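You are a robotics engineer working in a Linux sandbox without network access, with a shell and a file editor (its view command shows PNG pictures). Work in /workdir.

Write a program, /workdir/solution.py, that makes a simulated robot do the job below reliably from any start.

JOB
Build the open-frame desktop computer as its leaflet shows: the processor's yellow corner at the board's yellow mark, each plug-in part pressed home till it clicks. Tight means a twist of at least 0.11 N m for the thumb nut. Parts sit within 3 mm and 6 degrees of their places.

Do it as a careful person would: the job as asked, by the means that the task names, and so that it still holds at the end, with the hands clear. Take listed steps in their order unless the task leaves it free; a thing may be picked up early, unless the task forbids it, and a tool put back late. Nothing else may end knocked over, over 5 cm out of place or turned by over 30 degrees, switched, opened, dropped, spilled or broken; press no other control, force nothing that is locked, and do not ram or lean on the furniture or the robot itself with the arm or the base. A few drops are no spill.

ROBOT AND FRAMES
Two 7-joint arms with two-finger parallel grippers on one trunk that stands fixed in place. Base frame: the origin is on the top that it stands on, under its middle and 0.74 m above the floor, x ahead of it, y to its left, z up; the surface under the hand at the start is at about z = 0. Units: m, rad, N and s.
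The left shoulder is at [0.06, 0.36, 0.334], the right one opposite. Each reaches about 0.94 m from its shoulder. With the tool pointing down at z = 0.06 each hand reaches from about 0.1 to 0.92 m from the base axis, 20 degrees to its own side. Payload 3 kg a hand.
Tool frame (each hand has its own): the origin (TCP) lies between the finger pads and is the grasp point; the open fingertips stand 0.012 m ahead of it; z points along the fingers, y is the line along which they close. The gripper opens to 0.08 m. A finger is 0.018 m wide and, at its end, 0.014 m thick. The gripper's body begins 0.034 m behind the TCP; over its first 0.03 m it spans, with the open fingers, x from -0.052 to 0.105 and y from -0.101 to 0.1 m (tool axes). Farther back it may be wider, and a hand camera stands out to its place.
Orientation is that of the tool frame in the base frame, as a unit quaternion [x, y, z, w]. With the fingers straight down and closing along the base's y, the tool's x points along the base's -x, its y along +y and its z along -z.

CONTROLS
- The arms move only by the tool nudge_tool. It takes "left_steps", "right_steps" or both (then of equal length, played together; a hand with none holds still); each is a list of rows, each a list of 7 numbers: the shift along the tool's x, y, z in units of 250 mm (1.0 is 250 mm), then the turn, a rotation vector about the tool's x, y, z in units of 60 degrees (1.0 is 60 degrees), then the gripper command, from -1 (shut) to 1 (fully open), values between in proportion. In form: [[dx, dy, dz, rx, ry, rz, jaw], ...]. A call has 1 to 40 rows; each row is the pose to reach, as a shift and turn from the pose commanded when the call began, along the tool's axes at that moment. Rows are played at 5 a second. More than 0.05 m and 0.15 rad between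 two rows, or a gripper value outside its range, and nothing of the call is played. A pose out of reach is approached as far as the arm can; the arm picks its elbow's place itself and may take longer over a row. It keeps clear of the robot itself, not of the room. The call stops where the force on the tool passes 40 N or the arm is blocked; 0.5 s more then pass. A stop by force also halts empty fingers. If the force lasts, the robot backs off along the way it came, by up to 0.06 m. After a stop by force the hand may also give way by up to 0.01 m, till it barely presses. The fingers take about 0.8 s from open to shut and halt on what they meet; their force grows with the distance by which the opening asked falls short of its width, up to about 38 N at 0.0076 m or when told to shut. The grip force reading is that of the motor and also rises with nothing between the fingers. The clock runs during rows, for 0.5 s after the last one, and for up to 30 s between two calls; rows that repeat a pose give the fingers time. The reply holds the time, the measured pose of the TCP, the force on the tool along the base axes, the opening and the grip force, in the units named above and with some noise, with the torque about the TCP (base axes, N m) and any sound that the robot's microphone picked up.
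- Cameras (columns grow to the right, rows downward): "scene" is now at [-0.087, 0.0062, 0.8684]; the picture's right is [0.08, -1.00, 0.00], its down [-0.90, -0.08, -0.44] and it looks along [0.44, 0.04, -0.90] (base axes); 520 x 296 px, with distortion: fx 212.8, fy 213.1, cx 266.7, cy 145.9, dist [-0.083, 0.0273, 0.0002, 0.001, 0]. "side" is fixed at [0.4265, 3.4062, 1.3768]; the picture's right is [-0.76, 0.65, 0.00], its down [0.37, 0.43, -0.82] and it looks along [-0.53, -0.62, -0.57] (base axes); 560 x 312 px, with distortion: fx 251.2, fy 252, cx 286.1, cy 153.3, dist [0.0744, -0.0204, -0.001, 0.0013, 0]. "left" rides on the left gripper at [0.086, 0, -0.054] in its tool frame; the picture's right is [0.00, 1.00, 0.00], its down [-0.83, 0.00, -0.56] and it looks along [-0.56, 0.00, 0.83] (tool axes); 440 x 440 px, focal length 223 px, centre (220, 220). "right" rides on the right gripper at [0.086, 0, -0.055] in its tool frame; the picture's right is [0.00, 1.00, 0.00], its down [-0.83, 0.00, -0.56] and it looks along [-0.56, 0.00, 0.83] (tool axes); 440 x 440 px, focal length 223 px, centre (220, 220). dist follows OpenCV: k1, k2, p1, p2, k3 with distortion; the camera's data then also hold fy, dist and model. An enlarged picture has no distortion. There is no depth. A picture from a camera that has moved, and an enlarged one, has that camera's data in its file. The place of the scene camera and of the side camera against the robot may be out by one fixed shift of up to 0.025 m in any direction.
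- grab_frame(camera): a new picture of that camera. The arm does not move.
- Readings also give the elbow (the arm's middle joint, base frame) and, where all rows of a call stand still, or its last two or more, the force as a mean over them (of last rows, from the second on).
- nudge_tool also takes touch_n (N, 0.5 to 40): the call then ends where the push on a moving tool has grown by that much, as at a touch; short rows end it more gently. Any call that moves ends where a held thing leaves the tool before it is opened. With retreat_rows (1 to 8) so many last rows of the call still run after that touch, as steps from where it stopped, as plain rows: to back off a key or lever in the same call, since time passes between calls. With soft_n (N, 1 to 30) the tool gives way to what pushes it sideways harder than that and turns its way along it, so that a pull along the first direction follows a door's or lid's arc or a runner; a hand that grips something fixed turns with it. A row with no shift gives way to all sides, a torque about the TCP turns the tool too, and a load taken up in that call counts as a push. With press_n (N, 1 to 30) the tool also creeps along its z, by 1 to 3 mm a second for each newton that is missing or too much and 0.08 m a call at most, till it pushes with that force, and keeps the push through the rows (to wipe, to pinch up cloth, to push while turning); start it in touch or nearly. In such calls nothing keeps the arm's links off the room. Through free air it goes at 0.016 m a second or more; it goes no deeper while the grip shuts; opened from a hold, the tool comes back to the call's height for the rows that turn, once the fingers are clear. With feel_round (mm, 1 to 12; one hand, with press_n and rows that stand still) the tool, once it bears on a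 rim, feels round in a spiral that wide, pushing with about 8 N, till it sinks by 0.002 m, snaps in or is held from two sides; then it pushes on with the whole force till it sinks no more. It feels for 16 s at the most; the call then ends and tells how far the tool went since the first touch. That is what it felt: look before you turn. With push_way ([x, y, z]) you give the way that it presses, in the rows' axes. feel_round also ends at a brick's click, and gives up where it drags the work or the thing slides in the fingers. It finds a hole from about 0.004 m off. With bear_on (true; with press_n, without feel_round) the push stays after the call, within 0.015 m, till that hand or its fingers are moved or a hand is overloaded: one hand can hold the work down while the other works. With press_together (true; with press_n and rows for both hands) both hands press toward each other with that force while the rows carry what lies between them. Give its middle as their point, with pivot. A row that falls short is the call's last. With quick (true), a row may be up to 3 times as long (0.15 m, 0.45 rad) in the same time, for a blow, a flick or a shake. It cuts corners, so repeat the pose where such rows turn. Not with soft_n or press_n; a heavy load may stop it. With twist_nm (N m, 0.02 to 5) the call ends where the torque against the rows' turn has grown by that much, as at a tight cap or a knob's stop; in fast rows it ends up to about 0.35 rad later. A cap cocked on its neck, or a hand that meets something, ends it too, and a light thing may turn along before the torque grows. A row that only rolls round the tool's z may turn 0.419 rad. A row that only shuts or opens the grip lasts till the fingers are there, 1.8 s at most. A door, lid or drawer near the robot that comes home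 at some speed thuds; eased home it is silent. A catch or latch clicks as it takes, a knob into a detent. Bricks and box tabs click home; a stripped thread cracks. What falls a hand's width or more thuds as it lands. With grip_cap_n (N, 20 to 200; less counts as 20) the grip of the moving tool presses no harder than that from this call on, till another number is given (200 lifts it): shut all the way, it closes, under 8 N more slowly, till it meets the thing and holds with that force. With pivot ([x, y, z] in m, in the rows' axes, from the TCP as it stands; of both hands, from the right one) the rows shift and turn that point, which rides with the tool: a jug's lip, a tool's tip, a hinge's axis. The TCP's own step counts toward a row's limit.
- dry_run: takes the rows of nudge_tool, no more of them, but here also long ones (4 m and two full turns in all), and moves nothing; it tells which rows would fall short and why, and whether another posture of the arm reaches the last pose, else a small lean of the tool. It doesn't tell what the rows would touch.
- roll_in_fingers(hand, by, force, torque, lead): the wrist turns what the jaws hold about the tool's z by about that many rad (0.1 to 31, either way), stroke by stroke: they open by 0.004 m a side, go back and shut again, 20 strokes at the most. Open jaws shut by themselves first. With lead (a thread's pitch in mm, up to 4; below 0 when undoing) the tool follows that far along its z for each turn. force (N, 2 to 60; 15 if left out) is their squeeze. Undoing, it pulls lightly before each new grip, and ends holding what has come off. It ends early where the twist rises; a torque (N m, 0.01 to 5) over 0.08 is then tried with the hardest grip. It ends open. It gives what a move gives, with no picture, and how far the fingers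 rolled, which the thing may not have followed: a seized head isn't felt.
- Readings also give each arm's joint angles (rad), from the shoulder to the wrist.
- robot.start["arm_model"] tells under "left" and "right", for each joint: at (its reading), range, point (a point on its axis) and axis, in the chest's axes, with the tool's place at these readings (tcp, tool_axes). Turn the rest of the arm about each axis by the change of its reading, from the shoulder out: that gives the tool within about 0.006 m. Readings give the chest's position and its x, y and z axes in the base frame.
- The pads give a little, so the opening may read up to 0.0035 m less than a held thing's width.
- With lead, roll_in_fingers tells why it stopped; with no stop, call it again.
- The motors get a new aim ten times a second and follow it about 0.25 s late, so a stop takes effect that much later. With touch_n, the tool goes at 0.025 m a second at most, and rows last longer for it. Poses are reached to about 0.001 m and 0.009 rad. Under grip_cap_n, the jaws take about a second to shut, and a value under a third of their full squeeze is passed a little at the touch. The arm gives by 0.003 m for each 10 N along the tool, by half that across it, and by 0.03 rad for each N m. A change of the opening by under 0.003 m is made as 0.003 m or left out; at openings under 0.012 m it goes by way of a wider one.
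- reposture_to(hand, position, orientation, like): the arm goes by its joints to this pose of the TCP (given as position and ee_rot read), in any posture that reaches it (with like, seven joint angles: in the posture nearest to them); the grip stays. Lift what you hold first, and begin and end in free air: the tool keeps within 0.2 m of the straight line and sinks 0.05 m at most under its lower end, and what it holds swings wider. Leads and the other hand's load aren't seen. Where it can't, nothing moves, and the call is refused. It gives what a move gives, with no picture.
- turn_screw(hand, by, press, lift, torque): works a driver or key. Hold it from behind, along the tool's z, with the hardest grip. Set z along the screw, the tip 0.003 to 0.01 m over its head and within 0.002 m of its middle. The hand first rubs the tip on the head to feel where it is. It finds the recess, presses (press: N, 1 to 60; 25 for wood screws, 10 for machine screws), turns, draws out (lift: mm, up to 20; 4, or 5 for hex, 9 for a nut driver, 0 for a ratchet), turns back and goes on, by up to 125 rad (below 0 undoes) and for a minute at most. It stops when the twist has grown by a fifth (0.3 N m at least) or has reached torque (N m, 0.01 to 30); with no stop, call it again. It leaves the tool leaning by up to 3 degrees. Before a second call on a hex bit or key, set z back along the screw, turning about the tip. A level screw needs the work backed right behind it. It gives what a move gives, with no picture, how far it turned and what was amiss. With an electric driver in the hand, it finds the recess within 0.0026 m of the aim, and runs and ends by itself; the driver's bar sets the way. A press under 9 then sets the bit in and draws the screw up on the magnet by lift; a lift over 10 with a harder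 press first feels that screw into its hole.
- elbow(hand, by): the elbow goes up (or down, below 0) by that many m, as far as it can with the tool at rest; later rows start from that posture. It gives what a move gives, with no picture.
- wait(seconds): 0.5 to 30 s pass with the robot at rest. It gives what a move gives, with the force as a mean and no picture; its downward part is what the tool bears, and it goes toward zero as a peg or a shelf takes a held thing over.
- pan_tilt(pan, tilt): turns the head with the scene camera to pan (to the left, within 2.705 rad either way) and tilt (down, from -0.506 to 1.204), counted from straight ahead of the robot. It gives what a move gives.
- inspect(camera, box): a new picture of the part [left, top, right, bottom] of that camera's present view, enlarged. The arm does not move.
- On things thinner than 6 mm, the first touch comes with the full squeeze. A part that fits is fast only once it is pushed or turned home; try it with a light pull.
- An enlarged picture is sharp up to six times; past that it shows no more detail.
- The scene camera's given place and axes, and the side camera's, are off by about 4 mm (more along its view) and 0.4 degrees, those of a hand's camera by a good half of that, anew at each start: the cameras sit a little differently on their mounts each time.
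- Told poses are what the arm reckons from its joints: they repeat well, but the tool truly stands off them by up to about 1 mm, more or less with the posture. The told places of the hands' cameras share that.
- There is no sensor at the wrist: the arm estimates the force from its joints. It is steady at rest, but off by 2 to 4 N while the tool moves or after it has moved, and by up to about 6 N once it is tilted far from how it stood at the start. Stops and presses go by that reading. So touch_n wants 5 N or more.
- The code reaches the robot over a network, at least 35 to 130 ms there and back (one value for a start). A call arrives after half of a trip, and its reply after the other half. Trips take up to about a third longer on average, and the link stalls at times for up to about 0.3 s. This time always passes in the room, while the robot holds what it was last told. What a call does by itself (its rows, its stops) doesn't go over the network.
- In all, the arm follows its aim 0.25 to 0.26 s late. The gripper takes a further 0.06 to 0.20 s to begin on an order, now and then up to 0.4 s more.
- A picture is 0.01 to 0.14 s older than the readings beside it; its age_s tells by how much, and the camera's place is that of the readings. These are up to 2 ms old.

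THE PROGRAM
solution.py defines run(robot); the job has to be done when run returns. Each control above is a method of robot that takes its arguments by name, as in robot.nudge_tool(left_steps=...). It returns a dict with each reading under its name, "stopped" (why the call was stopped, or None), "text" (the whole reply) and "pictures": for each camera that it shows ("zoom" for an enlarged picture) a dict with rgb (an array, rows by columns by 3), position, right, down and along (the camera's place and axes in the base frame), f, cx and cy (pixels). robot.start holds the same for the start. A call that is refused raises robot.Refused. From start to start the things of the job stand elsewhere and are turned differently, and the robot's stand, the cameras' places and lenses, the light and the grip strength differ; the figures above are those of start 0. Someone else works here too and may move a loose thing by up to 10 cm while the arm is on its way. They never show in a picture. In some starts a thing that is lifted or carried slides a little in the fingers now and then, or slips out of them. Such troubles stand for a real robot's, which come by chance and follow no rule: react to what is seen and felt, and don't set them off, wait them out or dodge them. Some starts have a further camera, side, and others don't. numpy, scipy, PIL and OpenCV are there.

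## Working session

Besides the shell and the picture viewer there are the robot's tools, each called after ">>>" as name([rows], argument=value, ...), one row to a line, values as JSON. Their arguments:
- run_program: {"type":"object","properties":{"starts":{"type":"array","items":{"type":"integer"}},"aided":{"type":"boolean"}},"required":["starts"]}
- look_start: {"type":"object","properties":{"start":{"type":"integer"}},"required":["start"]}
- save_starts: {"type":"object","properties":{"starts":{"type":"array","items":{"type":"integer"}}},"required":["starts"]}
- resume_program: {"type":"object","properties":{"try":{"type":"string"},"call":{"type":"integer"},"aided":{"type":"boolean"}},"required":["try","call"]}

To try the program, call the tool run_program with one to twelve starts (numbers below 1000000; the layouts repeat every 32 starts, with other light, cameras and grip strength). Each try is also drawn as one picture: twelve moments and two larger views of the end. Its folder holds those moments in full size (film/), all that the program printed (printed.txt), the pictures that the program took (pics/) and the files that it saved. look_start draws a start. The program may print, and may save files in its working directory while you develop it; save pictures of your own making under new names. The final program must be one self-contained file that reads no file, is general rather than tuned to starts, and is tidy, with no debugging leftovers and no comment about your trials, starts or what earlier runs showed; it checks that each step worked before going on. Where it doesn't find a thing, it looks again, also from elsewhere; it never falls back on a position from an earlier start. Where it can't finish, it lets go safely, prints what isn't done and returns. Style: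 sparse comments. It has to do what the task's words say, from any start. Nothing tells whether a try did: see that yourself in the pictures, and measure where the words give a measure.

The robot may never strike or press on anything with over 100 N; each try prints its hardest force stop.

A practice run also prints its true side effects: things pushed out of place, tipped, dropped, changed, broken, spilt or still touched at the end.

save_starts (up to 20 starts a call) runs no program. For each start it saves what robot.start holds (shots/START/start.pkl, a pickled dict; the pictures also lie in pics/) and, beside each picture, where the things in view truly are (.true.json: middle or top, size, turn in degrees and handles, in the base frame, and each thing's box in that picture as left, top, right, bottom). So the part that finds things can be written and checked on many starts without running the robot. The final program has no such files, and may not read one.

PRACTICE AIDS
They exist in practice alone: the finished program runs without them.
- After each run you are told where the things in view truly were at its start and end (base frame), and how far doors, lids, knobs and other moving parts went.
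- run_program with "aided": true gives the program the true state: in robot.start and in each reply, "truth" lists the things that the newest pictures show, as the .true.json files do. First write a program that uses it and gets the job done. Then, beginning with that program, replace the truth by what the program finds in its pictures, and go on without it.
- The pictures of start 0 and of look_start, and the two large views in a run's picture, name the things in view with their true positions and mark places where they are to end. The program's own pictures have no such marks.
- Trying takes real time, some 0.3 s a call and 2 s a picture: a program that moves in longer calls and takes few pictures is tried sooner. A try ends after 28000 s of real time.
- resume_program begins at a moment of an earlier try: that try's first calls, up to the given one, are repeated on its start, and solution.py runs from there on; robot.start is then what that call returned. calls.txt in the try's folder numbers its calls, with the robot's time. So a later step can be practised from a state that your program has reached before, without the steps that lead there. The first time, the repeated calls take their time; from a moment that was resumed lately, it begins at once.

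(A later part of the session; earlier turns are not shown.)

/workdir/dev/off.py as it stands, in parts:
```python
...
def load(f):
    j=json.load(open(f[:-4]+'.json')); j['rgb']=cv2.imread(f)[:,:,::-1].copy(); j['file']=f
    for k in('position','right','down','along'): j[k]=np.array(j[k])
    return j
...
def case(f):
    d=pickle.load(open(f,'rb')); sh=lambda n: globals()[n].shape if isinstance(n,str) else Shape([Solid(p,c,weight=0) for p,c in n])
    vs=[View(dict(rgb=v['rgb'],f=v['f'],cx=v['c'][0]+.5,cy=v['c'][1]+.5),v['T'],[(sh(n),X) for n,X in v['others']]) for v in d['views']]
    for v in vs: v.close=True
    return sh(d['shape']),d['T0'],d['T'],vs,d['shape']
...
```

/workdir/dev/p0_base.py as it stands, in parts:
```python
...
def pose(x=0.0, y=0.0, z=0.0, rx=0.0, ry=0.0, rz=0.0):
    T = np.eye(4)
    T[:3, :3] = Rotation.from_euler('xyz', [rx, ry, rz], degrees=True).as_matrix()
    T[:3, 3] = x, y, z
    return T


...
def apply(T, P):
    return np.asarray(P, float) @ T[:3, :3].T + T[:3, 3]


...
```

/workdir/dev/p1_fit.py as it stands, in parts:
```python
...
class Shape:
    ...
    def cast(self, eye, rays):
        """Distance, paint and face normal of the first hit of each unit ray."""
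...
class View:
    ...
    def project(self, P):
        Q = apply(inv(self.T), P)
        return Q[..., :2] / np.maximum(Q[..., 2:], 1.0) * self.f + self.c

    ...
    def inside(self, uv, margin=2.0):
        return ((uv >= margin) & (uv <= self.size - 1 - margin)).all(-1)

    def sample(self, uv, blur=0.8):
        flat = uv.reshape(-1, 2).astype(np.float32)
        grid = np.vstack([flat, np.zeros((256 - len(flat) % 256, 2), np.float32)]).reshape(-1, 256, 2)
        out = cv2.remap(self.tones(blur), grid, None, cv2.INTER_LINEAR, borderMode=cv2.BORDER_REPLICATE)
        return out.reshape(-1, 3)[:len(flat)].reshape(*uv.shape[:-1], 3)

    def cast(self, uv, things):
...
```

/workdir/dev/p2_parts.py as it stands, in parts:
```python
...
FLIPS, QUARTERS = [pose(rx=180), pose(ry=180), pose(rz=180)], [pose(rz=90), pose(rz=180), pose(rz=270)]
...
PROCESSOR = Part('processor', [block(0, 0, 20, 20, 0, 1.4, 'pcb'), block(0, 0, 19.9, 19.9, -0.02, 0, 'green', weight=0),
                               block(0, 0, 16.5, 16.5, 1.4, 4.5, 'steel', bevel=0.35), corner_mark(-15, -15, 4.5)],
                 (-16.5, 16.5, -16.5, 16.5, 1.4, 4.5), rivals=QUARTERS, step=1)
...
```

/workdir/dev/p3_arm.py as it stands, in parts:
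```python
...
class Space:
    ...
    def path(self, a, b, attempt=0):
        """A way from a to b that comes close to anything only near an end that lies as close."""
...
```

```bash
cd /workdir; sed -n 278,312p dev/p7_job.py; cat sm.sh; ls runs | tail -20; ls runs/046_start66 | head -80 | tr '\n' ' '
```

```text
        if seat is self.seats[0] and not thing.doubtful:
            self.make_room(thing)
        raise Trouble(f'no grip on the {thing.part.name}')

    def make_room(self, thing):
        """Lays aside the loose part that keeps the hand from the thing."""
        needed = {seat.part for seat in self.seats} - {PAD}
        loose = [other for other in self.bench.things
                 if other is not thing and other.part in needed and not other.fitted]
        loose.sort(key=lambda other: other.part.shape.distance(apply(inv(other.T), thing.points)).min())
        self.bench.refused = []
        for other in loose[:3]:
            if Planner(self.bench, thing, without=[other]).rough().arm:
                log('MAKE ROOM', other.part.name)  #dbg
                seat = next(seat for seat in self.seats[::-1] if seat.part is other.part)
                self.put_down(self.take(other, seat), thing)

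    def examine(self, arm, thing, grip, opening):
        """Looks at the thing and its neighbours from two places; tells whether the grip still suits."""
        planned, back = thing.T @ grip.T, grip.depth + 18
        leans = (7, 14, 21) if thing.part in (PROCESSOR, CARD) and thing.on is None else ()
        views, offered = [arm.frame_on(thing.points, 14)], thing.on is arm.other
        if not (offered or self.locate(thing, views, 9, leans) or self.locate(thing, views, 12, (), 4)):
            if thing.on is self.bench.holder and self.bench.find_base(thing.on) > 4:
                return False
            raise Lost
        thing.doubtful = False
        for other in self.bench.things:
            if (other is not thing and other.on is None and other.part is not REST and other.part.radius < 100
                    and clearance(hand_shape(round(opening)), planned, [(other.part.shape, other.T)]) < 5):
                self.locate(other, [arm.frame_on(other.points, 10)], 4.5)
        tool = thing.T @ grip.T
        if not near(tool, planned, 20, 14):
            return False
        if not self.come_near(arm, tool @ pose(z=-back)):
for d in runs/$1_start*; do echo "== ${d#runs/}"; grep -E 'LOST|TROUBLE|PUT DOWN|MAKE ROOM|UPSIDE|STOPPED|EXC|leant|blocked|thud|pop|crack|go failed|find base|END' $d/log.txt | sed 's/ [-0-9.,]*,[-0-9.,]*$//; s/^#[0-9]* [a-z_]* .*Mz [-0-9.]* //' | cut -c1-110 | head -${2:-30} | paste -s -d';'; done
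042_start46
042_start47
043_start37
044_start42
045_start64
045_start65
045_start67
045_start69
045_start71
045_start73
045_start75
045_start77
046_start103
046_start66
046_start68
046_start70
046_start74
046_start76
046_start78
046_start79
060_loc.pk 064_loc.pk 071_held.pk 074_base.pk 076_held.pk 080_base.pk 082_stud.pk 084_held.pk 098_loc.pk 1000_pin.pk 1004_loc.pk 1008_loc.pk 102_loc.pk 1031_pin.pk 1035_loc.pk 1039_loc.pk 1047_held.pk 1051_held.pk 1060_loc.pk 1071_held.pk 1075_base.pk 1077_held.pk 1081_base.pk 1083_held.pk 1094_base.pk 1094_loc.pk 1098_loc.pk 1102_loc.pk 110_held.pk 1110_held.pk 1114_base.pk 1116_held.pk 1120_base.pk 1122_held.pk 113_base.pk 1140_loc.pk 1144_loc.pk 1152_held.pk 1156_base.pk 1158_held.pk 115_held.pk 1162_base.pk 1164_held.pk 1176_loc.pk 1180_loc.pk 1187_held.pk 1191_base.pk 1193_held.pk 1197_base.pk 1199_held.pk 119_base.pk 1213_loc.pk 1217_loc.pk 121_stud.pk 1225_held.pk 1229_base.pk 1231_held.pk 1235_base.pk 1237_held.pk 123_held.pk 1253_loc.pk 1257_loc.pk 1265_held.pk 1269_base.pk 1271_held.pk 1275_base.pk 1277_held.pk 1281_side.pk 1281_sideb.pk 1314_loc.pk 1318_loc.pk 1334_pin.pk 1339_loc.pk 1343_loc.pk 1351_held.pk 1355_base.pk 1357_held.pk 1361_base.pk 1363_held.pk 1367_side.pk 
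```

```bash
cd /workdir; cat dev/p5_bench.py; cat dev/dbg.py sh.py
```

```text
# ---------------------------------------------------------------- what is where

# How many there are of each loose part, and the score with which one usually shows.
LOOSE = {CARD: (1, 0.8), FAN: (1, 0.9), DRIVE: (1, 1.0), PAD: (1, 0.8), PROCESSOR: (1, 1.05), SINK: (1, 0.95),
         BUTTON: (1, 0.8), NUT: (4, 1.15), SPACER: (4, 1.15)}


class Thing:
    """A part at a pose; it rides with the thing or arm that it is `on`."""

    def __init__(self, part, T, on=None):
        self.part, self.local, self.on = part, T, on
        self.fitted, self.doubtful, self.origin = False, False, T

    @property
    def T(self):
        return self.local if self.on is None else self.on.T @ self.local

    @property
    def middle(self):
        return apply(self.T, self.part.shape.middle)

    @property
    def points(self):
        return apply(self.T, self.part.shape.points)

    def put(self, T, on):
        self.local, self.on = rigid(T if on is None else inv(on.T) @ T), on


class Bench:
    def __init__(self, robot):
        self.robot, self.things, self.room, self.clicks, self.sweeps = robot, [], [], 0, 0
        self.refused, self.barren = [], []  # tool poses that came to nothing; places where a part only seemed to be
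        self.arms = [Arm(robot, side, self) for side in ('left', 'right')]
        self.arms[0].other, self.arms[1].other = self.arms[::-1]
        self.bounds = np.array([(-120.0, -760.0), (760.0, 760.0)])
        self.frame = self.board = self.holder = None
        self.footing = self.add(FOOTING, pose())

    def add(self, part, T, on=None):
        self.things.append(Thing(part, T, on))
        return self.things[-1]

    def all(self, part):
        return [thing for thing in self.things if thing.part is part]

    def standing(self, *but):
        return [(thing.part.shape, thing.T) for thing in self.things
                if thing not in but and not isinstance(thing.on, Arm)]

    def walls(self):
        return [(Shape([box(*np.outer(half, (-1, 1)).ravel(), 'any')], 1e4), T) for T, half in self.room]

    def boxes(self):
        return [(T @ pose(*shape.middle), shape.half) for shape, T in self.standing()
                if shape not in (LEAFLET.shape, FOOTING.shape)]

    def dress(self, views, *but):
        """Tells the views what stands in them, leaving out what is to be looked for."""
        for view in views:
            moving = [pair for key, pair in view.moving.items() if key not in but]
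            view.others = self.standing(*but, *view.moving) + moving
        return views

    def use(self, arm):
        if not arm.other.held:
            arm.other.park()

    # ---- the first look round

    def head_view(self, frame):
        picture = self.robot.inspect(camera='scene', box=frame)['pictures']['zoom']
        return View(picture, camera_pose(picture))

    def overview(self):
        """The head camera gives the walls and the three big things."""
        self.room = [(pose(1200, 0, 0), np.array([560, 2000, 2000])), (pose(0, -1020, 0), np.array([2000, 500, 2000]))]
        for arm in self.arms:
            arm.calibrate()
        for pan, tilt in (0, 1.05), (0.12, 0.95), (-0.12, 1.15):
            self.robot.pan_tilt(pan=pan, tilt=tilt)
            close, wide = self.head_view([105, 70, 415, 246]), self.head_view([40, 0, 480, 250])
            found = {part: self.big_thing(part, close) for part in (FRAME, BOARD, STOCKED)}
            leaflet = search(LEAFLET.shape, [pose(540, 0, 0, rz=-90)], [wide], grid((160, 260, 0), 6),
                             (8, 8, 15, 0.5, 0.5, 1), 'any', 6)
            log('overview', [(p.name, round(s, 2), show(T)) for p, (s, T) in found.items()], leaflet.score, show(leaflet.T))  #dbg
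            if min(score for score, _ in found.values()) > 0.35 and leaflet.score > 0.45:
                break
        else:
            raise Trouble('the frame, the board, the card holder or the leaflet was not found')
        wide.others = [(LEAFLET.shape, leaflet.T)]
        mat = search(MAT.shape, [shifted(leaflet.T, 180)], [wide], grid((60, 60, 0), 6),
                     (8, 8, 15, 0.1, 0.1, 0.5), 'any', 6)
        self.frame, self.board = self.add(FRAME, found[FRAME][1]), self.add(BOARD, found[BOARD][1])
        self.holder = self.add(HOLDER, found[STOCKED][1])
        for part, T in IN_HOLDER:
            self.add(part, T, self.holder)
        self.leaflet = self.add(LEAFLET, pose(*leaflet.T[:2, 3], rz=-90))
        self.mat = pose(*mat.T[:2, 3])
        self.furnish()

    def big_thing(self, part, view):
        sight = Sight(view)
        T = TopView(sight, 5, self.bounds).matches(part, pose(), 1)[0][1]
        T[2, 3] = BOARD_ON_STAND if part is BOARD else 0
        fits = [refine(part.shape, T @ pose(rz=turn), [view], (8, 8, 0.1, 0.1, 0.1, 3), 'table', reach=(6, 4, 3, 2))
                for turn in (0, 90, 180, 270)]
        return max(((fit.score + 0.5 * sight.painted(part.shape, fit.T)[0], fit.T) for fit in fits),
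                   key=lambda pair: pair[0])

    def furnish(self):
        """The walls stand behind the leaflet and along the mat's right edge; the bench's far left is taken."""
        foot, y = self.leaflet.T[0, 3], self.mat[1, 3]
        self.room = [(pose(foot + 675, 0, 0), np.array([500, 2000, 2000])),
                     (pose(0, y - 1122, 0), np.array([2000, 500, 2000])),
                     (pose(0, y + 1120, 0), np.array([2000, 500, 200])),
                     (pose(*self.leaflet.T[:2, 3], ry=27) @ pose(60, 0, 148), np.array([62, 212, 152]))]
        self.bounds = np.array([(-60, y - 630), (foot + 180, y + 610)])

    def shift_all(self, x, y):
        for thing in self.frame, self.board, self.holder, self.leaflet:
            thing.put(shifted(thing.T, x, y), None)
        self.mat = shifted(self.mat, x, y)
        self.furnish()

    def sweep(self):
        """Pictures from above that cover the bench, each time from other places."""
        (x0, y0), (x1, y1) = self.bounds
        views, phase, self.sweeps = [], self.sweeps, self.sweeps + 1
        for arm in self.arms:
            self.use(arm)
            side = np.sign(arm.home[1, 3])
            rows = [y for y in np.linspace(y0 + 150, y1 - 150, 5 + phase % 2) if y * side > 0]
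            for k, y in enumerate(sorted(rows, key=abs)):
                for x in np.linspace(x0 + 170, x1 - 230, 2 + phase % 2)[::1 if k % 2 else -1]:
                    for pull in 0.4, 0.6, 0.8:
                        eye = (x + pull * (340 - x), y + pull * (250 * side - y), 470 - 40 * (phase % 3))
                        if arm.go(hand_looking(eye, (x, y, 0), 25 * (phase % 3 and (-1) ** phase))):
                            views.append(arm.look(2.0))
                            break
        return views

    def look_down(self, place, height=430.0, span=200.0, turn=0.0, aside=(0, 0)):
        """A picture from above that takes in `span` round the place."""
        stretch = {arm: abs(norm(arm.chain.points[0, :2] - place[:2]) - 400) for arm in self.arms}
        for arm in sorted(self.arms, key=lambda arm: (bool(arm.held), stretch[arm])):
            self.use(arm)
            for pull in 0.1, 0.35, 0.6, 0.85:
                eye = np.r_[(1 - pull) * place[:2] + pull * np.array([340, 0.55 * arm.home[1, 3]]) + aside, height]
                if arm.go(hand_looking(eye, place, turn)):
                    return [arm.look(np.clip(0.98 * norm(eye - place) / span, 1, 6))]
        return []

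    def survey(self):
        views = self.dress(self.look_down(self.frame.middle), self.frame)
        fit = search(FRAME.shape, [self.frame.T], views, grid((39, 39, 0), 3), (5, 5, 0.1, 0.05, 0.05, 2), 'table', 3)
        if fit.score > 0.4:
            self.shift_all(*(fit.T[:2, 3] - self.frame.T[:2, 3]))
        views = self.sweep()
        for thing, shape in (self.frame, FRAME.shape), (self.board, BOARD.shape), (self.holder, STOCKED.shape):
            self.dress(views, thing, *(t for t in self.things if t.on is thing))
            fit = search(shape, [thing.T], views, grid((15, 15, 0), 3), (5, 5, 0.1, 0.05, 0.05, 2), 'table', 3)
            log('survey', thing.part.name, round(fit.score, 2), show(fit.T), show(thing.T))  #dbg
            thing.put(fit.T, None)
        self.add(REST, shifted(self.board.T, z=-self.board.T[2, 3]))
        leads = {part: [] for part in LOOSE}
        for phase, share in enumerate((0.82, 0.78, 0.66)):
            if self.missing():
                self.gather(self.sweep() if phase else views, leads, share)
        for pad, processor in zip(self.all(PAD), self.all(PROCESSOR)):
            if PAD.shape.distance(apply(inv(pad.T), [(*processor.middle[:2], 7)]))[0] < 6:
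                processor.put(shifted(processor.T, z=14 - processor.T[2, 3]), None)

    def missing(self):
        return [part for part, (count, _) in LOOSE.items() if len(self.all(part)) < count]

    def gather(self, views, leads, share):
        """Adds the loose parts that show with that share of their usual score, the big ones first."""
        tops = [TopView(Sight(view), 2, self.bounds) for view in self.dress(views)]
        for part in self.missing():
            leads[part] += [lead for top in tops for lead in spot(top, part, part.rests)]
            for score, T in sorted(leads[part], key=lambda lead: -lead[0]):
                middle = apply(T, part.shape.middle)
                if score > share * LOOSE[part][1] and part in self.missing() and self.vacant(part, middle):
                    self.add(part, T)
                    log('found', part.name, round(score, 2), show(T))  #dbg

    def vacant(self, part, middle):
        for thing in self.things:
            if thing.part.body is not None and thing.part is not BOARD and {thing.part, part} != {PAD, PROCESSOR}:
                above = apply(inv(thing.T), (*middle[:2], thing.middle[2]))
                if (np.abs(above - thing.part.shape.middle) < thing.part.shape.half + 3).all():
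                    return False
        return not self.on_leaflet(middle)

    def on_leaflet(self, place):
        return place[0] > self.leaflet.T[0, 3] - 2 and abs(place[1] - self.leaflet.T[1, 3]) < 212

    # ---- looking again

    def look_round(self, place, span):
        height = place[2] + np.clip(1.5 * span, 230, 430)
        asides = [0.4 * height * pose(rz=turn)[:2, 0] for turn in (60, 180, 300)]
        return self.dress([view for aside in asides for view in self.look_down(place, height, span, 0, aside)])

    def likely(self, part, T):
        middle = apply(T, part.shape.middle)
        on_robot = FOOTING.shape.distance(middle[None])[0] < 0.8 * part.shape.half.min() + 8 * (part is BUTTON)
        off_bench = (np.abs(middle[:2] - self.bounds.mean(0)) > np.ptp(self.bounds, axis=0) / 2 + 10).any()
        if off_bench or self.on_leaflet(middle) or on_robot and part in DRAB:
            return 0.0
        return 0.8 ** (on_robot + sum(norm(middle - place) < 20 for place in self.barren))

    def leads(self, relief, views, part):
        """The few likeliest poses of a missing part: by its outline if it has little colour, and by its paints."""
        found, traces = [], [Trace(view, part) for view in views]
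        if part in DRAB or part is PROCESSOR:
            for top in [TopView(Sight(view), 2.5, self.bounds) for view in views]:
                found += [(2 * score - 1, T) for score, T in spot(top, part, ANY_WAY)]
        found += [settle(relief, traces, part, place, part.radius / 2 + 8, 400)[0]
                  for place in traces_on(relief, traces, part)]
        found = [(score * self.likely(part, T) ** 3, T) for score, T in found]
        found.sort(key=lambda lead: -lead[0])
        log('leads', part.name, *[np.r_[10 * score, apply(T, part.shape.middle), tilt_of(T)] for score, T in found[:6]])  #dbg
        return [T for score, T in found if score > max(0.1, 0.4 * found[0][0])]

    def seek(self, part, place=None, hints=()):
        """Looks for a missing part: at the poses `hints`, round the place where it was last, then everywhere."""
        relief, tried, leads = Relief(self.standing(), self.bounds), [], list(hints)
        for look in range(0 if place is not None else 3, 6):
            if look:
                views = self.look_round(np.r_[place[:2], 20], 50 + 120 * look) if look < 3 else self.dress(self.sweep())
                dump('seek', self.robot, views, part.shape, pose(), pose())  #dbg
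                leads = self.leads(relief, views, part)
            middles, count = [apply(T, part.shape.middle) for T in leads], len(tried)
            for middle in middles:
                if len(tried) < count + 3 and all(norm(middle - other) > 15 for _, _, other in tried):
                    views = self.look_round(middle, part.radius + 55)
                    guesses = [T for T, other in zip(leads, middles) if norm(middle - other) < 25][:4]
                    score, T = pin_down(relief, views, part, middle, guesses)
                    tried.append((score and score * self.likely(part, T), T, middle if look else middle + 99))
                    dump('pin', self.robot, views, part.shape, np.array(guesses), tried[-1][1])  #dbg
                    if tried[-1][0] > 0.8:
                        break
            score, T, _ = max(tried, key=lambda option: option[0], default=(0, None, None))
            if score > 0.8 - 0.15 * min(look, 1) - 0.03 * look:
                log('FOUND', part.name, score, show(T), apply(T, part.shape.middle))  #dbg
                thing = self.add(part, T @ overturned(part) if part.turns == 0 and T[2, 2] < 0 else T)
                thing.doubtful = score < 0.9
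                return thing
        raise Trouble(f'the {part.name} was not found')

    def find_base(self, base):
        """Looks for the frame, the board or the holder when it is not where it was; tells how far it has moved."""
        for arm in self.arms:
            arm.park()
        for turn in 0, 50, -50:
            views = self.dress(self.look_down(base.middle, 430, 260, turn), base,
                               *(t for t in self.things if t.on is base))
            guesses = [turned(base.T, base.middle, rz=angle) for angle in range(-30, 31, 3)]
            fit = search(base.part.shape, guesses, views, grid((112, 112, 0), 4), (5, 5, 0.1, 0, 0, 2), 'table', 4)
            log('find base', fit.score, show(fit.T))  #dbg
            if fit.score > 0.3:
                moved = sum(gap(base.T, fit.T))
                base.put(fit.T, base.on)
                return moved
        raise Trouble(f'the {base.part.name} was not found')


def overlay(view, things, scale=2, ground='any', g=.6):
    x=view.rgb/255.; x=x/max(np.percentile(x,99.5),.2); im=(np.clip(x,0,1)**g*255).astype(np.uint8)
    im=cv2.resize(im,None,fx=scale,fy=scale,interpolation=cv2.INTER_CUBIC)
    for shape,T in things:
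        o=Outline(shape,T,view,ground,most=4000)
        for (u,v),w in zip((o.uv+.5)*scale-.5,o.weight):
            cv2.circle(im,(int(round(u*16)),int(round(v*16))),16,(255,0,255) if w>.4 else (0,255,255),-1,cv2.LINE_AA,4)
    return im
def show(T):
    return np.round(np.r_[T[:3,3],Rotation.from_matrix(T[:3,:3]).as_euler('xyz',degrees=True)],2).tolist()
"""sh.py RUN pattern... : overlays of dumped fits -> v/a.png"""
import sys; sys.path.insert(0,'dev')
from off import *
ims=[]
for pat in sys.argv[2:]:
    for f in sorted(glob.glob(f'runs/{sys.argv[1]}*/{pat}*.pk')):
        sh,T0,T,vs,n=case(f)
        for v in vs:
            im=overlay(v,[(sh,T)],1.0).copy(); cv2.putText(im,os.path.basename(f)[:-3],(2,14),0,.5,(255,255,0),1); ims.append(im)
sheet(ims,'v/a.png',min(4,len(ims)),.9 if len(ims)>6 else 1)
```

```bash
cd /workdir; grep -n -A75 '== checkpoint 11' runs/046_start66/log.txt | cut -c1-200 | tail -76; grep -n -i 'proc' runs/046_start66/log.txt | cut -c1-180
```

```text
307:== checkpoint 11 call 903 t 1824.5 real 1406
308-plan drive 11.06 right grip 21.7,0.0,21.1,180.0,-15.0,180.0 depth 3.3 open 36.0 530.5,-295.5,21.1,180.0,-15.0,74.8 None
309-locate drive 0.88 0.43 533.2,-274.2,1.5,-0.1,-0.0,-107.1 moved -3.0,0.3,1.5,0.0,0.1,-1.9
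310-locate drive 0.66 0.33 532.7,-274.4,-0.3,-0.1,0.1,-107.2 moved -0.5,-0.2,-1.8,0.1,0.0,-0.1
311-room 0.5
312-width 19.1 for 20.0 N 34.5 -0.2,-0.1,-0.3
313-regard drive 0.63 -0.7,-0.0,0.2,0.5 0.69 0.4,-0.0,-0.4,0.8 
314-base 0.56 -1.1,0.3,-0.5 269.9,-50.9,28.9,85.5
315-regard drive 0.69 0.6,-0.0,-0.2,-0.5 0.75 0.8,-0.0,0.7,-2.7 
316-base 0.55 -0.0,-0.1,-0.0 269.9,-51.1,28.8,85.5
317-regard drive 0.69 0.4,-0.0,-0.3,-0.6 0.7 0.6,-0.0,-0.2,-1.1 
318-rise 2.8 depth 5.0
319-lowered 0 0 -0.2,-0.0,3.7 2.2
320-base 0.49 -0.1,1.2,-0.2 269.8,-49.8,28.6,85.4
321-locate drive 0.67 0.13 315.3,-69.0,30.7,0.0,-0.0,85.4 moved -0.2,-1.5,-0.9,0.0,-0.0,0.1
322-sits -1.5,0.0,-0.9,-0.0,-0.0,0.1
323-#951 nudge_tool {'touch_n': 6} z 58.1 F -0.3,-1.1,0.3 Mz 0.04 w 0.0 stopped in row 6 (right hand): TOUCH (on line)
324-push 58.1 0.0 0
325-push 58.0 2.8 0
326-push 57.9 8.3 0
327-push 57.8 11.6 0
328-push 57.7 16.8 0
329-#956 nudge_tool {} z 57.2 F -1.6,-6.3,18.6 Mz -0.04 w 0.0 heard: snap
330-push 57.2 18.3 0
331-pressed 0.76 1
332-== checkpoint 10 call 958 t 1901.4 real 1467
333-plan processor 9.38 left grip 0.0,0.0,13.7,180.0,0.0,90.0 depth 2.8 open 49.0 486.0,129.3,13.7,-180.0,0.0,-108.1 None
334-  rivals [(np.float64(0.79), np.float64(0.29)), (np.float64(0.62), np.float64(0.41)), (np.float64(0.63), np.float64(0.46)), (np.float64(0.64), np.float64(0.45))]
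335-locate processor 0.79 0.29 484.6,127.7,0.4,0.0,-0.0,162.0 moved -1.3,-1.6,0.3,0.0,0.0,0.1
336-  rivals [(np.float64(0.62), np.float64(0.33)), (np.float64(0.45), np.float64(0.43)), (np.float64(0.48), np.float64(0.46)), (np.float64(0.48), np.float64(0.46))]
337-locate processor 0.62 0.33 484.6,127.7,0.2,0.1,-0.0,162.1 moved 0.0,0.1,-0.2,-0.1,0.0,0.1
338-room 2.62
339-width 32.0 for 33.0 N 34.7 0.8,0.0,-0.3
340-regard processor 0.77 0.2,-0.1,-0.2,-0.1 0.76 0.3,-0.1,-0.3,-0.1 
341-#979 reposture_to {} z 107.1 F -0.2,0.1,-1.6 Mz -0.09 w 0.0 stopped (left hand): the held thing left the tool; the commanded pose is now the measured one
342-LOST processor 355.6,-44.4,93.3,-0.8,0.6,97.7
343-leads processor 23.1,404.3,-55.2,3.2,177.2 12.8,404.6,-56.0,2.3,180.0 12.7,404.5,-55.2,2.3,180.0 12.3,404.6,-56.2,2.3,180.0 8.1,410.2,-51.8,20.0,90.0 7.9,358.3,-89.0,31.5,90.0
344-    option 1.2 0.75 1.27 0 404.3,-55.6,4.6,-179.9,-0.5,-114.7
345-    option 1.2 0.75 1.33 0.06 404.3,-55.6,4.6,-180.0,-0.0,-114.7
346-    option 1.2 0.75 1.27 0 404.3,-55.6,4.6,-179.5,0.1,155.3
347-    option 1.2 0.75 1.33 0.06 404.3,-55.6,4.6,-180.0,0.0,155.3
348-    option 1.2 0.75 1.27 0 404.3,-55.6,4.6,179.9,0.5,65.3
349-    option 1.2 0.75 1.33 0.06 404.3,-55.6,4.6,180.0,0.0,65.3
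350-    option 1.2 0.75 1.27 0 404.3,-55.6,4.6,179.5,-0.1,-24.7
351-    option 1.2 0.75 1.33 0.06 404.3,-55.6,4.6,180.0,-0.0,-24.7
352-    option 1.2 0.33 0.85 0 404.1,-56.0,2.9,-172.0,-26.8,62.8
353-    option 1.2 0.35 0.86 0 404.0,-56.1,3.1,151.5,-9.7,156.9
354-    option 1.2 0.31 0.82 0 404.1,-56.4,3.9,174.8,28.2,-116.9
355-    option 1.2 0.75 1.31 0.04 404.3,-55.6,4.6,179.5,-0.1,-24.7
356-    option 1.2 0.75 1.31 0.04 404.3,-55.7,4.6,179.9,0.5,65.3
357-    option 1.2 0.75 1.31 0.04 404.3,-55.6,4.6,-179.9,-0.5,-114.7
358-    option 1.2 0.75 1.31 0.04 404.3,-55.6,4.6,179.5,-0.1,-24.7
359-FOUND processor 1.33 404.3,-55.6,4.6,-180.0,-0.0,-114.7 404.3,-55.6,2.3
360-pinches 3.0,3.3,3.1,3.1,3.3,3.5,6.3,6.4,4.2,4.7,6.5,5.1,6.7,4.0,4.6,4.6,7.0,8.7,3.9,8.7,6.0,19.3,4.6,3.2
361-excess 6.93 5 rough 3.02
362-plan processor 3.02 right grip -0.0,-0.0,-8.4,-0.0,-0.7,89.9 depth 9.71 open 49.04 404.3,-55.6,13.0,180.0,0.7,155.4 None
363-  rivals [(np.float64(0.89), np.float64(0.16)), (np.float64(0.9), np.float64(0.15)), (np.float64(0.9), np.float64(0.15)), (np.float64(0.9), np.float64(0.15))]
364-locate processor 0.89 0.16 403.3,-55.6,5.3,-180.0,-0.0,-114.7 moved -1.0,0.0,0.8,-0.0,-0.0,0.0
365-  rivals [(np.float64(0.83), np.float64(0.21)), (np.float64(0.83), np.float64(0.21)), (np.float64(0.83), np.float64(0.21)), (np.float64(0.83), np.float64(0.21))]
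366-locate processor 0.83 0.21 403.3,-55.6,4.9,-179.5,-0.0,-114.7 moved 0.1,-0.0,-0.4,-0.2,-0.4,-0.0
367-room 1.92
368-width 38.6 for 40.04 N 34.5 0.1,0.0,0.3
369-PUT DOWN processor
370-#1017 nudge_tool {'touch_n': 6} z 12.9 F -0.8,-0.9,1.6 Mz -0.1 w 38.6 stopped in row 9 (right hand): TOUCH (on line)
371-LOST processor 500.1,200.0,4.7,-179.7,0.2,-85.0
372-    option 1.2 0.78 1.3 0 502.0,198.5,5.0,-179.9,0.1,5.2
373-    option 1.2 0.78 1.36 0.06 502.0,198.5,5.0,-180.0,0.0,5.2
374-    option 1.2 0.78 1.3 0 502.0,198.5,5.0,179.9,0.2,-84.8
375-    option 1.2 0.78 1.36 0.06 502.0,198.5,5.0,180.0,0.0,-84.8
376-    option 1.2 0.78 1.3 0 502.0,198.5,5.0,179.9,-0.1,-174.8
377-    option 1.2 0.78 1.36 0.06 502.0,198.5,5.0,180.0,-0.0,-174.8
378-    option 1.2 0.78 1.3 0 502.0,198.5,5.0,-179.9,-0.1,95.2
379-    option 1.2 0.78 1.36 0.06 502.0,198.5,5.0,-180.0,-0.0,95.2
380-    option 1.2 0.29 0.79 0 500.2,198.7,4.7,174.5,50.0,-177.2
381-    option 1.2 0.37 0.89 0 504.2,197.7,-1.0,167.6,-31.5,10.3
382-    option 1.2 0.39 0.9 0 504.3,197.7,-1.2,-148.4,-10.0,-85.9
12:found processor block 1.08 533.1,21.4,0.0,0.0,0.0,89.8
13:found processor 1.11 486.0,129.3,0.0,0.0,0.0,161.9
333:plan processor 9.38 left grip 0.0,0.0,13.7,180.0,0.0,90.0 depth 2.8 open 49.0 486.0,129.3,13.7,-180.0,0.0,-108.1 None
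335:locate processor 0.79 0.29 484.6,127.7,0.4,0.0,-0.0,162.0 moved -1.3,-1.6,0.3,0.0,0.0,0.1
337:locate processor 0.62 0.33 484.6,127.7,0.2,0.1,-0.0,162.1 moved 0.0,0.1,-0.2,-0.1,0.0,0.1
340:regard processor 0.77 0.2,-0.1,-0.2,-0.1 0.76 0.3,-0.1,-0.3,-0.1 
342:LOST processor 355.6,-44.4,93.3,-0.8,0.6,97.7
343:leads processor 23.1,404.3,-55.2,3.2,177.2 12.8,404.6,-56.0,2.3,180.0 12.7,404.5,-55.2,2.3,180.0 12.3,404.6,-56.2,2.3,180.0 8.1,410.2,-51.8,20.0,90.0 7.9,358.3,-89.0,31.5,90.0
359:FOUND processor 1.33 404.3,-55.6,4.6,-180.0,-0.0,-114.7 404.3,-55.6,2.3
362:plan processor 3.02 right grip -0.0,-0.0,-8.4,-0.0,-0.7,89.9 depth 9.71 open 49.04 404.3,-55.6,13.0,180.0,0.7,155.4 None
364:locate processor 0.89 0.16 403.3,-55.6,5.3,-180.0,-0.0,-114.7 moved -1.0,0.0,0.8,-0.0,-0.0,0.0
366:locate processor 0.83 0.21 403.3,-55.6,4.9,-179.5,-0.0,-114.7 moved 0.1,-0.0,-0.4,-0.2,-0.4,-0.0
369:PUT DOWN processor
371:LOST processor 500.1,200.0,4.7,-179.7,0.2,-85.0
384:FOUND processor 1.36 502.0,198.5,5.0,-180.0,0.0,5.2 502.0,198.5,2.7
385:plan processor 16.91 left grip 0.0,0.0,-7.8,0.0,0.0,180.0 depth 2.8 open 56.0 502.0,198.5,12.8,180.0,-0.0,-174.8 0.0,0.0,13.7,180.0,0.0,90.0
387:locate processor 0.88 0.24 501.4,198.7,4.3,179.9,0.0,5.1 moved -0.6,0.2,-0.7,-0.1,0.0,-0.1
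389:locate processor 0.75 0.29 501.3,198.7,4.7,179.9,-0.4,5.1 moved -0.1,0.0,0.4,0.0,-0.5,-0.0
392:regard processor 0.75 -0.2,-0.0,-0.3,0.1 0.75 0.1,-0.0,-0.5,0.1 
394:regard processor 0.91 0.0,-0.0,0.1,0.1 0.91 0.1,-0.0,-0.0,0.1 
395:locate processor 0.45 0.42 438.4,2.9,339.6,107.7,-31.9,-2.7 moved -1.4,0.7,-1.0,-0.5,0.1,-0.1
398:regard processor 0.58 -0.1,-0.0,0.0,0.1 0.58 -0.1,-0.0,0.0,0.1 
400:regard processor 0.51 0.1,-0.0,-0.1,0.1 0.51 0.2,-0.0,-0.1,0.1 
402:regard processor 0.48 -0.1,0.0,0.0,-0.1 0.48 -0.1,0.0,0.0,-0.1 
403:regard processor 0.48 -0.1,0.0,0.0,-0.1 0.57 -4.5,0.0,12.1,42.2 
407:locate processor 0.63 0.46 257.5,-60.9,31.8,-0.0,-0.0,85.6 moved 0.1,-0.1,0.4,0.1,-0.1,0.0
```

```bash
cd /workdir; cat > t_yel.py <<'E'
import sys; sys.path.insert(0,'dev')
from off import *
def yellowness(T, views):
    spots = np.array([(-12.5, -12.5, 4.5), (-9, -12.5, 4.5), (-12.5, -9, 4.5), (-10.5, -10.5, 4.5)])
    out=[]
    for turn in [pose()]+QUARTERS:
        tones=[]
        for view in views:
            uv=view.project(apply(T@turn, spots))
            _,_,normal,which=view.cast(uv,[(PROCESSOR.shape,T)]+view.others)
            tones+=list(view.sample(uv)[view.inside(uv)&(which==0)&(normal@T[:3,2]>0.9),2])
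        out.append(np.median(tones) if tones else np.nan)
    return np.array(out)
for d in sorted(glob.glob('runs/04[56]_start*')):
    print(d)
    for f in sorted(glob.glob(d+'/*_held.pk')+glob.glob(d+'/*_loc.pk'),key=lambda f:int(os.path.basename(f).split('_')[0])):
        if pickle.load(open(f,'rb'))['shape']!='PROCESSOR': continue
        sh,T0,T,vs,n=case(f)
        y=yellowness(T,vs)
        print('  ',os.path.basename(f)[:-3],np.round(y,2),end='')
    print()
E
python3 t_yel.py | cut -c1-900
```

```text
runs/045_start64
   997_loc [1.79 0.36 0.25 0.2 ]   1001_loc [1.74 0.37 0.32 0.28]   1009_held [1.59 0.37 0.37 0.36]   1034_loc [1.85 0.39 0.38 0.27]   1038_loc [1.82 0.37 0.36 0.31]   1046_held [1.72 0.35 0.36 0.35]   1052_held [1.29 0.5  0.4  0.39]   1058_held [1.95 0.55 0.52 0.56]   1069_loc [2.01 0.36 0.42 0.44]
runs/045_start65
   1037_loc [1.98 0.39 0.38 0.38]   1041_loc [1.95 0.36 0.38 0.38]   1049_held [1.81 0.4  0.41 0.42]   1055_held [1.52 0.32 0.32 0.32]   1061_held [1.56 0.33 0.32 0.32]   1072_loc [2.02 0.36 0.34 0.36]
runs/045_start67
   1342_loc [1.66 0.24 0.39 0.38]   1346_loc [1.61 0.28 0.35 0.36]   1354_held [1.44 0.33 0.32 0.34]   1360_held [1.37 0.36 0.32 0.33]   1366_held [1.42 0.34 0.32 0.33]   1377_loc [2.1  0.39 0.38 0.4 ]
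runs/045_start69
   979_loc [1.84 0.38 0.39 0.37]   985_loc [1.71 0.35 0.36 0.35]   993_held [1.65 0.32 0.33 0.33]   998_held [1.46 0.48 0.38 0.39]   1004_held [1.57 0.42 0.39 0.39]
runs/045_start71
   1034_loc [nan 0.4 0.4 nan]   1055_loc [1.79 0.37 0.38 0.4 ]   1061_loc [1.83 0.37 0.37 0.37]   1069_held [1.46 0.36 0.35 0.36]   1075_held [1.15 0.35 0.37 0.37]   1081_held [1.16 0.36 0.36 0.37]
runs/045_start73
   958_loc [1.89 0.42 0.38 0.39]   962_loc [1.81 0.39 0.36 0.37]   970_held [1.53 0.35 0.34 0.34]   976_held [1.39 0.36 0.34 0.34]   982_held [1.52 0.36 0.34 0.35]   993_loc [1.99 0.41 0.39 0.39]
runs/045_start75
   1045_loc [1.62 0.41 0.4  0.4 ]   1049_loc [1.57 0.42 0.44 0.5 ]   1057_held [1.11 0.45 0.46 0.58]   1063_held [1.28 0.39 0.36 0.37]   1069_held [1.35 0.4  0.37 0.38]   1080_loc [2.07 0.43 0.4  0.39]
runs/045_start77
   1003_loc [1.79 0.32 0.28 0.28]   1007_loc [1.75 0.28 0.25 0.25]   1015_held [1.52 0.23 0.22 0.23]   1021_held [1.43 0.23 0.22 0.22]   1027_held [1.48 0.24 0.22 0.23]   1038_loc [2.   0.28 0.27 0.29]
runs/046_start103
   996_loc [1.66 0.3  0.3  0.31]   1002_loc [1.73 0.29 0.29 0.29]   1010_held [1.36 0.28 0.27 0.28]   1016_held [1.16 0.27 0.28 0.29]   1022_held [1.01 0.28 0.28 0.29]
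runs/046_start66
   965_loc [1.65 0.32 0.18 0.2 ]   969_loc [1.68 0.35 0.28 0.27]   977_held [1.6  0.39 0.4  0.36]   1004_loc [nan nan nan nan]   1008_loc [nan nan nan nan]   1035_loc [nan nan nan nan]   1039_loc [nan nan nan nan]   1047_held [nan nan nan nan]   1051_held [nan nan nan nan]   1060_loc [0.17 0.2  0.2  1.49]   1071_held [0.19 0.23 0.22 1.41]   1077_held [0.23 0.24 0.24 1.49]   1083_held [0.24 0.23 0.24 1.64]   1094_loc [0.27 0.11 0.27 1.91]
runs/046_start68
   990_loc [1.89 0.46 0.46 0.39]   994_loc [1.87 0.46 0.44 0.39]   1002_loc [1.92 0.41 0.41 0.38]   1006_loc [1.87 0.38 0.39 0.36]   1014_held [1.53 0.37 0.35 0.34]   1020_held [1.4  0.59 0.43 0.45]   1026_held [1.52 0.53 0.43 0.45]
runs/046_start70
   1014_loc [1.5  0.43 0.58 0.48]   1018_loc [1.5  0.23 0.33 0.25]   1022_loc [1.44 0.41 0.47 0.39]   1030_held [1.47 0.58 0.56 0.42]   1036_held [1.53 0.3  0.29 0.29]   1042_held [1.77 0.3  0.29 0.29]   1053_loc [2.01 0.37 0.34 0.33]
runs/046_start74
   1011_loc [1.83 0.28 0.33 0.29]   1015_loc [1.81 0.25 0.27 0.26]   1023_held [1.65 0.23 0.23 0.23]   1029_held [1.65 0.43 0.47 0.46]   1035_held [2.03 0.4  0.5  0.52]   1046_loc [1.97 0.31 0.35 0.35]
runs/046_start76
   1152_loc [1.6  0.39 0.36 0.37]   1158_loc [1.5  0.37 0.4  0.45]   1166_held [1.14 0.39 0.43 0.57]   1172_held [1.64 0.34 0.33 0.32]   1178_held [1.44 0.33 0.33 0.33]   1189_loc [1.9  0.38 0.36 0.35]
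runs/046_start78
   1112_loc [1.58 0.39 0.47 0.47]   1116_loc [1.56 0.38 0.44 0.47]   1120_loc [1.67 0.35 0.41 0.42]   1146_loc [1.8  0.39 0.31 0.31]   1150_loc [1.61 0.45 0.45 0.44]   1158_held [1.29 0.57 0.6  0.58]   1164_held [1.43 0.32 0.31 0.31]   1170_held [1.53 0.32 0.3  0.31]   1181_loc [2.05 0.36 0.35 0.36]
runs/046_start79
   909_loc [1.84 0.38 0.36 0.4 ]   913_loc [1.76 0.35 0.33 0.36]   921_held [1.29 0.34 0.32 0.33]   927_held [0.89 0.55 0.48 0.5 ]   933_held [1.51 0.58 0.49 0.52]
```

```bash
cd /workdir; for d in runs/04[56]_start*; do echo "== $d"; grep -B4 -A12 '^sits' $d/log.txt | grep -E '^(sits|pressed|lowered|locate|rise)' | awk '/^lowered/{l=$4} /^locate/{n=$2; s=$(NF-4)} /^sits/{printf "%s low %s sc %s sits %s\n", n, l, s, $2}' ; done 2>&1 | cut -c1-120
```

```text
== runs/045_start64
drive low -0.0,0.0,2.7 sc 0.62 sits -0.5,-0.1,1.4,0.0,-0.0,-0.3
processor low 0.2,-0.1,3.8 sc 0.77 sits -0.0,-0.0,1.0,0.1,-0.0,0.1
memory low -0.3,0.7,4.0 sc 0.81 sits 0.7,0.2,0.7,0.2,-0.0,0.1
== runs/045_start65
drive low -0.0,-0.1,2.5 sc 0.72 sits 0.4,0.0,-0.5,0.1,-0.1,-0.3
processor low -0.0,0.0,3.3 sc 0.72 sits -0.5,-0.1,-0.3,0.0,-0.0,0.3
memory low 0.4,-0.1,4.6 sc 0.82 sits 1.1,-0.3,1.5,0.0,0.0,0.1
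== runs/045_start67
drive low 0.4,-0.5,3.5 sc 0.67 sits 0.9,0.0,-0.1,0.1,0.0,-0.6
processor low 0.1,0.1,3.0 sc 0.69 sits -0.0,-0.3,0.2,0.0,0.0,0.1
memory low -0.3,0.1,4.1 sc 0.8 sits 0.4,0.6,0.8,-0.0,-0.0,0.5
== runs/045_start69
memory low 0.2,-0.0,4.0 sc 0.73 sits 0.3,2.2,1.4,0.1,0.0,0.3
memory low 0.8,-0.0,2.1 sc 0.8 sits 0.8,-0.8,1.7,0.1,0.0,-0.2
== runs/045_start71
drive low 0.2,-0.1,2.5 sc 0.86 sits -0.3,0.0,-0.4,-0.0,0.2,-0.4
memory low 0.5,0.4,2.1 sc 0.81 sits 0.7,2.2,-2.7,-0.3,0.0,-0.2
memory low 0.3,0.5,3.8 sc 0.79 sits 0.8,1.2,-0.7,0.1,-0.0,-0.1
== runs/045_start73
drive low 0.4,-0.2,3.2 sc 0.71 sits -0.9,-0.0,1.8,0.0,0.1,0.3
processor low -0.2,-0.0,2.9 sc 0.78 sits -0.3,-0.1,-0.7,0.1,-0.0,0.3
memory low -0.3,0.3,4.9 sc 0.79 sits 1.0,-0.2,1.5,0.2,0.0,0.2
== runs/045_start75
drive low 0.3,-0.3,3.1 sc 0.8 sits -0.7,-0.4,2.0,-0.0,0.2,0.1
processor low 0.1,0.5,3.2 sc 0.75 sits -0.2,0.2,-0.8,0.0,0.0,-0.1
memory low 0.2,-0.3,4.0 sc 0.82 sits 1.0,0.2,1.2,0.0,-0.0,-0.0
== runs/045_start77
drive low 0.2,0.1,3.3 sc 0.76 sits -0.8,0.1,2.0,-0.0,0.1,0.4
processor low 0.3,-0.0,3.3 sc 0.77 sits 0.1,-0.1,1.1,0.0,-0.0,0.0
memory low -0.5,-1.1,1.9 sc 0.82 sits -0.1,-0.1,-1.7,0.1,0.0,0.0
== runs/046_start103
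memory low 0.5,0.3,3.9 sc 0.77 sits 1.1,0.1,1.7,0.2,-0.0,-0.1
== runs/046_start66
drive low -0.2,-0.0,3.7 sc 0.67 sits -1.5,0.0,-0.9,-0.0,-0.0,0.1
processor low 0.1,0.0,3.4 sc 0.63 sits -0.1,-0.1,0.4,-0.1,-0.1,0.0
memory low 0.2,-0.2,4.0 sc 0.76 sits 1.1,1.9,-2.0,0.0,-0.0,0.1
memory low -0.1,-1.1,4.7 sc 0.83 sits 1.2,-0.1,-1.5,-0.0,-0.0,0.1
== runs/046_start68
drive low 0.1,-0.2,2.7 sc 0.81 sits -0.9,0.3,1.6,-0.0,0.1,0.0
memory low -0.1,-0.0,1.9 sc 0.83 sits 1.1,-0.1,1.4,0.1,0.0,0.3
== runs/046_start70
drive low -0.1,-0.2,3.0 sc 0.72 sits -1.2,-0.3,1.6,0.1,0.1,0.0
processor low -0.2,-0.2,3.4 sc 0.81 sits -0.3,0.1,-0.6,0.1,-0.0,-0.0
memory low 0.4,0.2,3.8 sc 0.8 sits 0.5,1.5,-3.0,-0.3,-0.0,0.2
== runs/046_start74
drive low 0.1,0.1,3.1 sc 0.81 sits -0.8,0.0,2.0,-0.1,0.1,0.0
processor low 0.1,-0.0,3.8 sc 0.73 sits -0.1,-0.3,-0.6,0.1,0.1,-0.1
memory low 0.1,0.2,3.5 sc 0.77 sits 0.4,0.6,0.2,-0.1,-0.1,0.3
== runs/046_start76
drive low -0.2,-0.1,3.1 sc 0.78 sits 0.3,0.2,-0.4,-0.1,0.3,-0.2
processor low 0.2,-0.1,3.3 sc 0.73 sits -0.2,0.3,-1.0,-0.1,0.0,-0.2
memory low 1.4,0.2,2.3 sc 0.79 sits 0.8,2.5,-2.9,-0.3,0.0,0.1
memory low 0.1,0.2,4.8 sc 0.77 sits 0.4,1.7,-2.4,-0.2,-0.0,0.4
memory low -0.1,0.5,3.8 sc 0.77 sits 0.1,1.7,-2.6,-0.2,0.0,0.1
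memory low 0.4,0.5,1.9 sc 0.76 sits -0.1,-0.3,1.7,0.1,-0.0,0.3
== runs/046_start78
drive low 0.2,0.5,3.2 sc 0.65 sits -0.2,0.0,-0.2,-0.0,-0.1,-0.1
processor low -0.0,0.5,1.8 sc 0.76 sits 0.1,-0.2,0.4,0.0,-0.0,-0.2
memory low 0.7,0.5,4.0 sc 0.82 sits 0.8,1.9,-2.8,-0.4,-0.1,0.0
memory low -0.1,0.2,4.3 sc 0.79 sits 0.2,3.5,-3.2,-0.4,0.0,0.4
memory low -0.1,0.1,1.8 sc 0.75 sits 0.1,-0.1,0.9,0.2,0.0,0.2
== runs/046_start79
drive low -0.6,0.2,2.6 sc 0.75 sits -0.6,0.1,1.5,0.1,0.0,-0.1
memory low -0.2,0.2,3.5 sc 0.83 sits 0.0,2.3,-2.9,-0.5,-0.0,0.2
```

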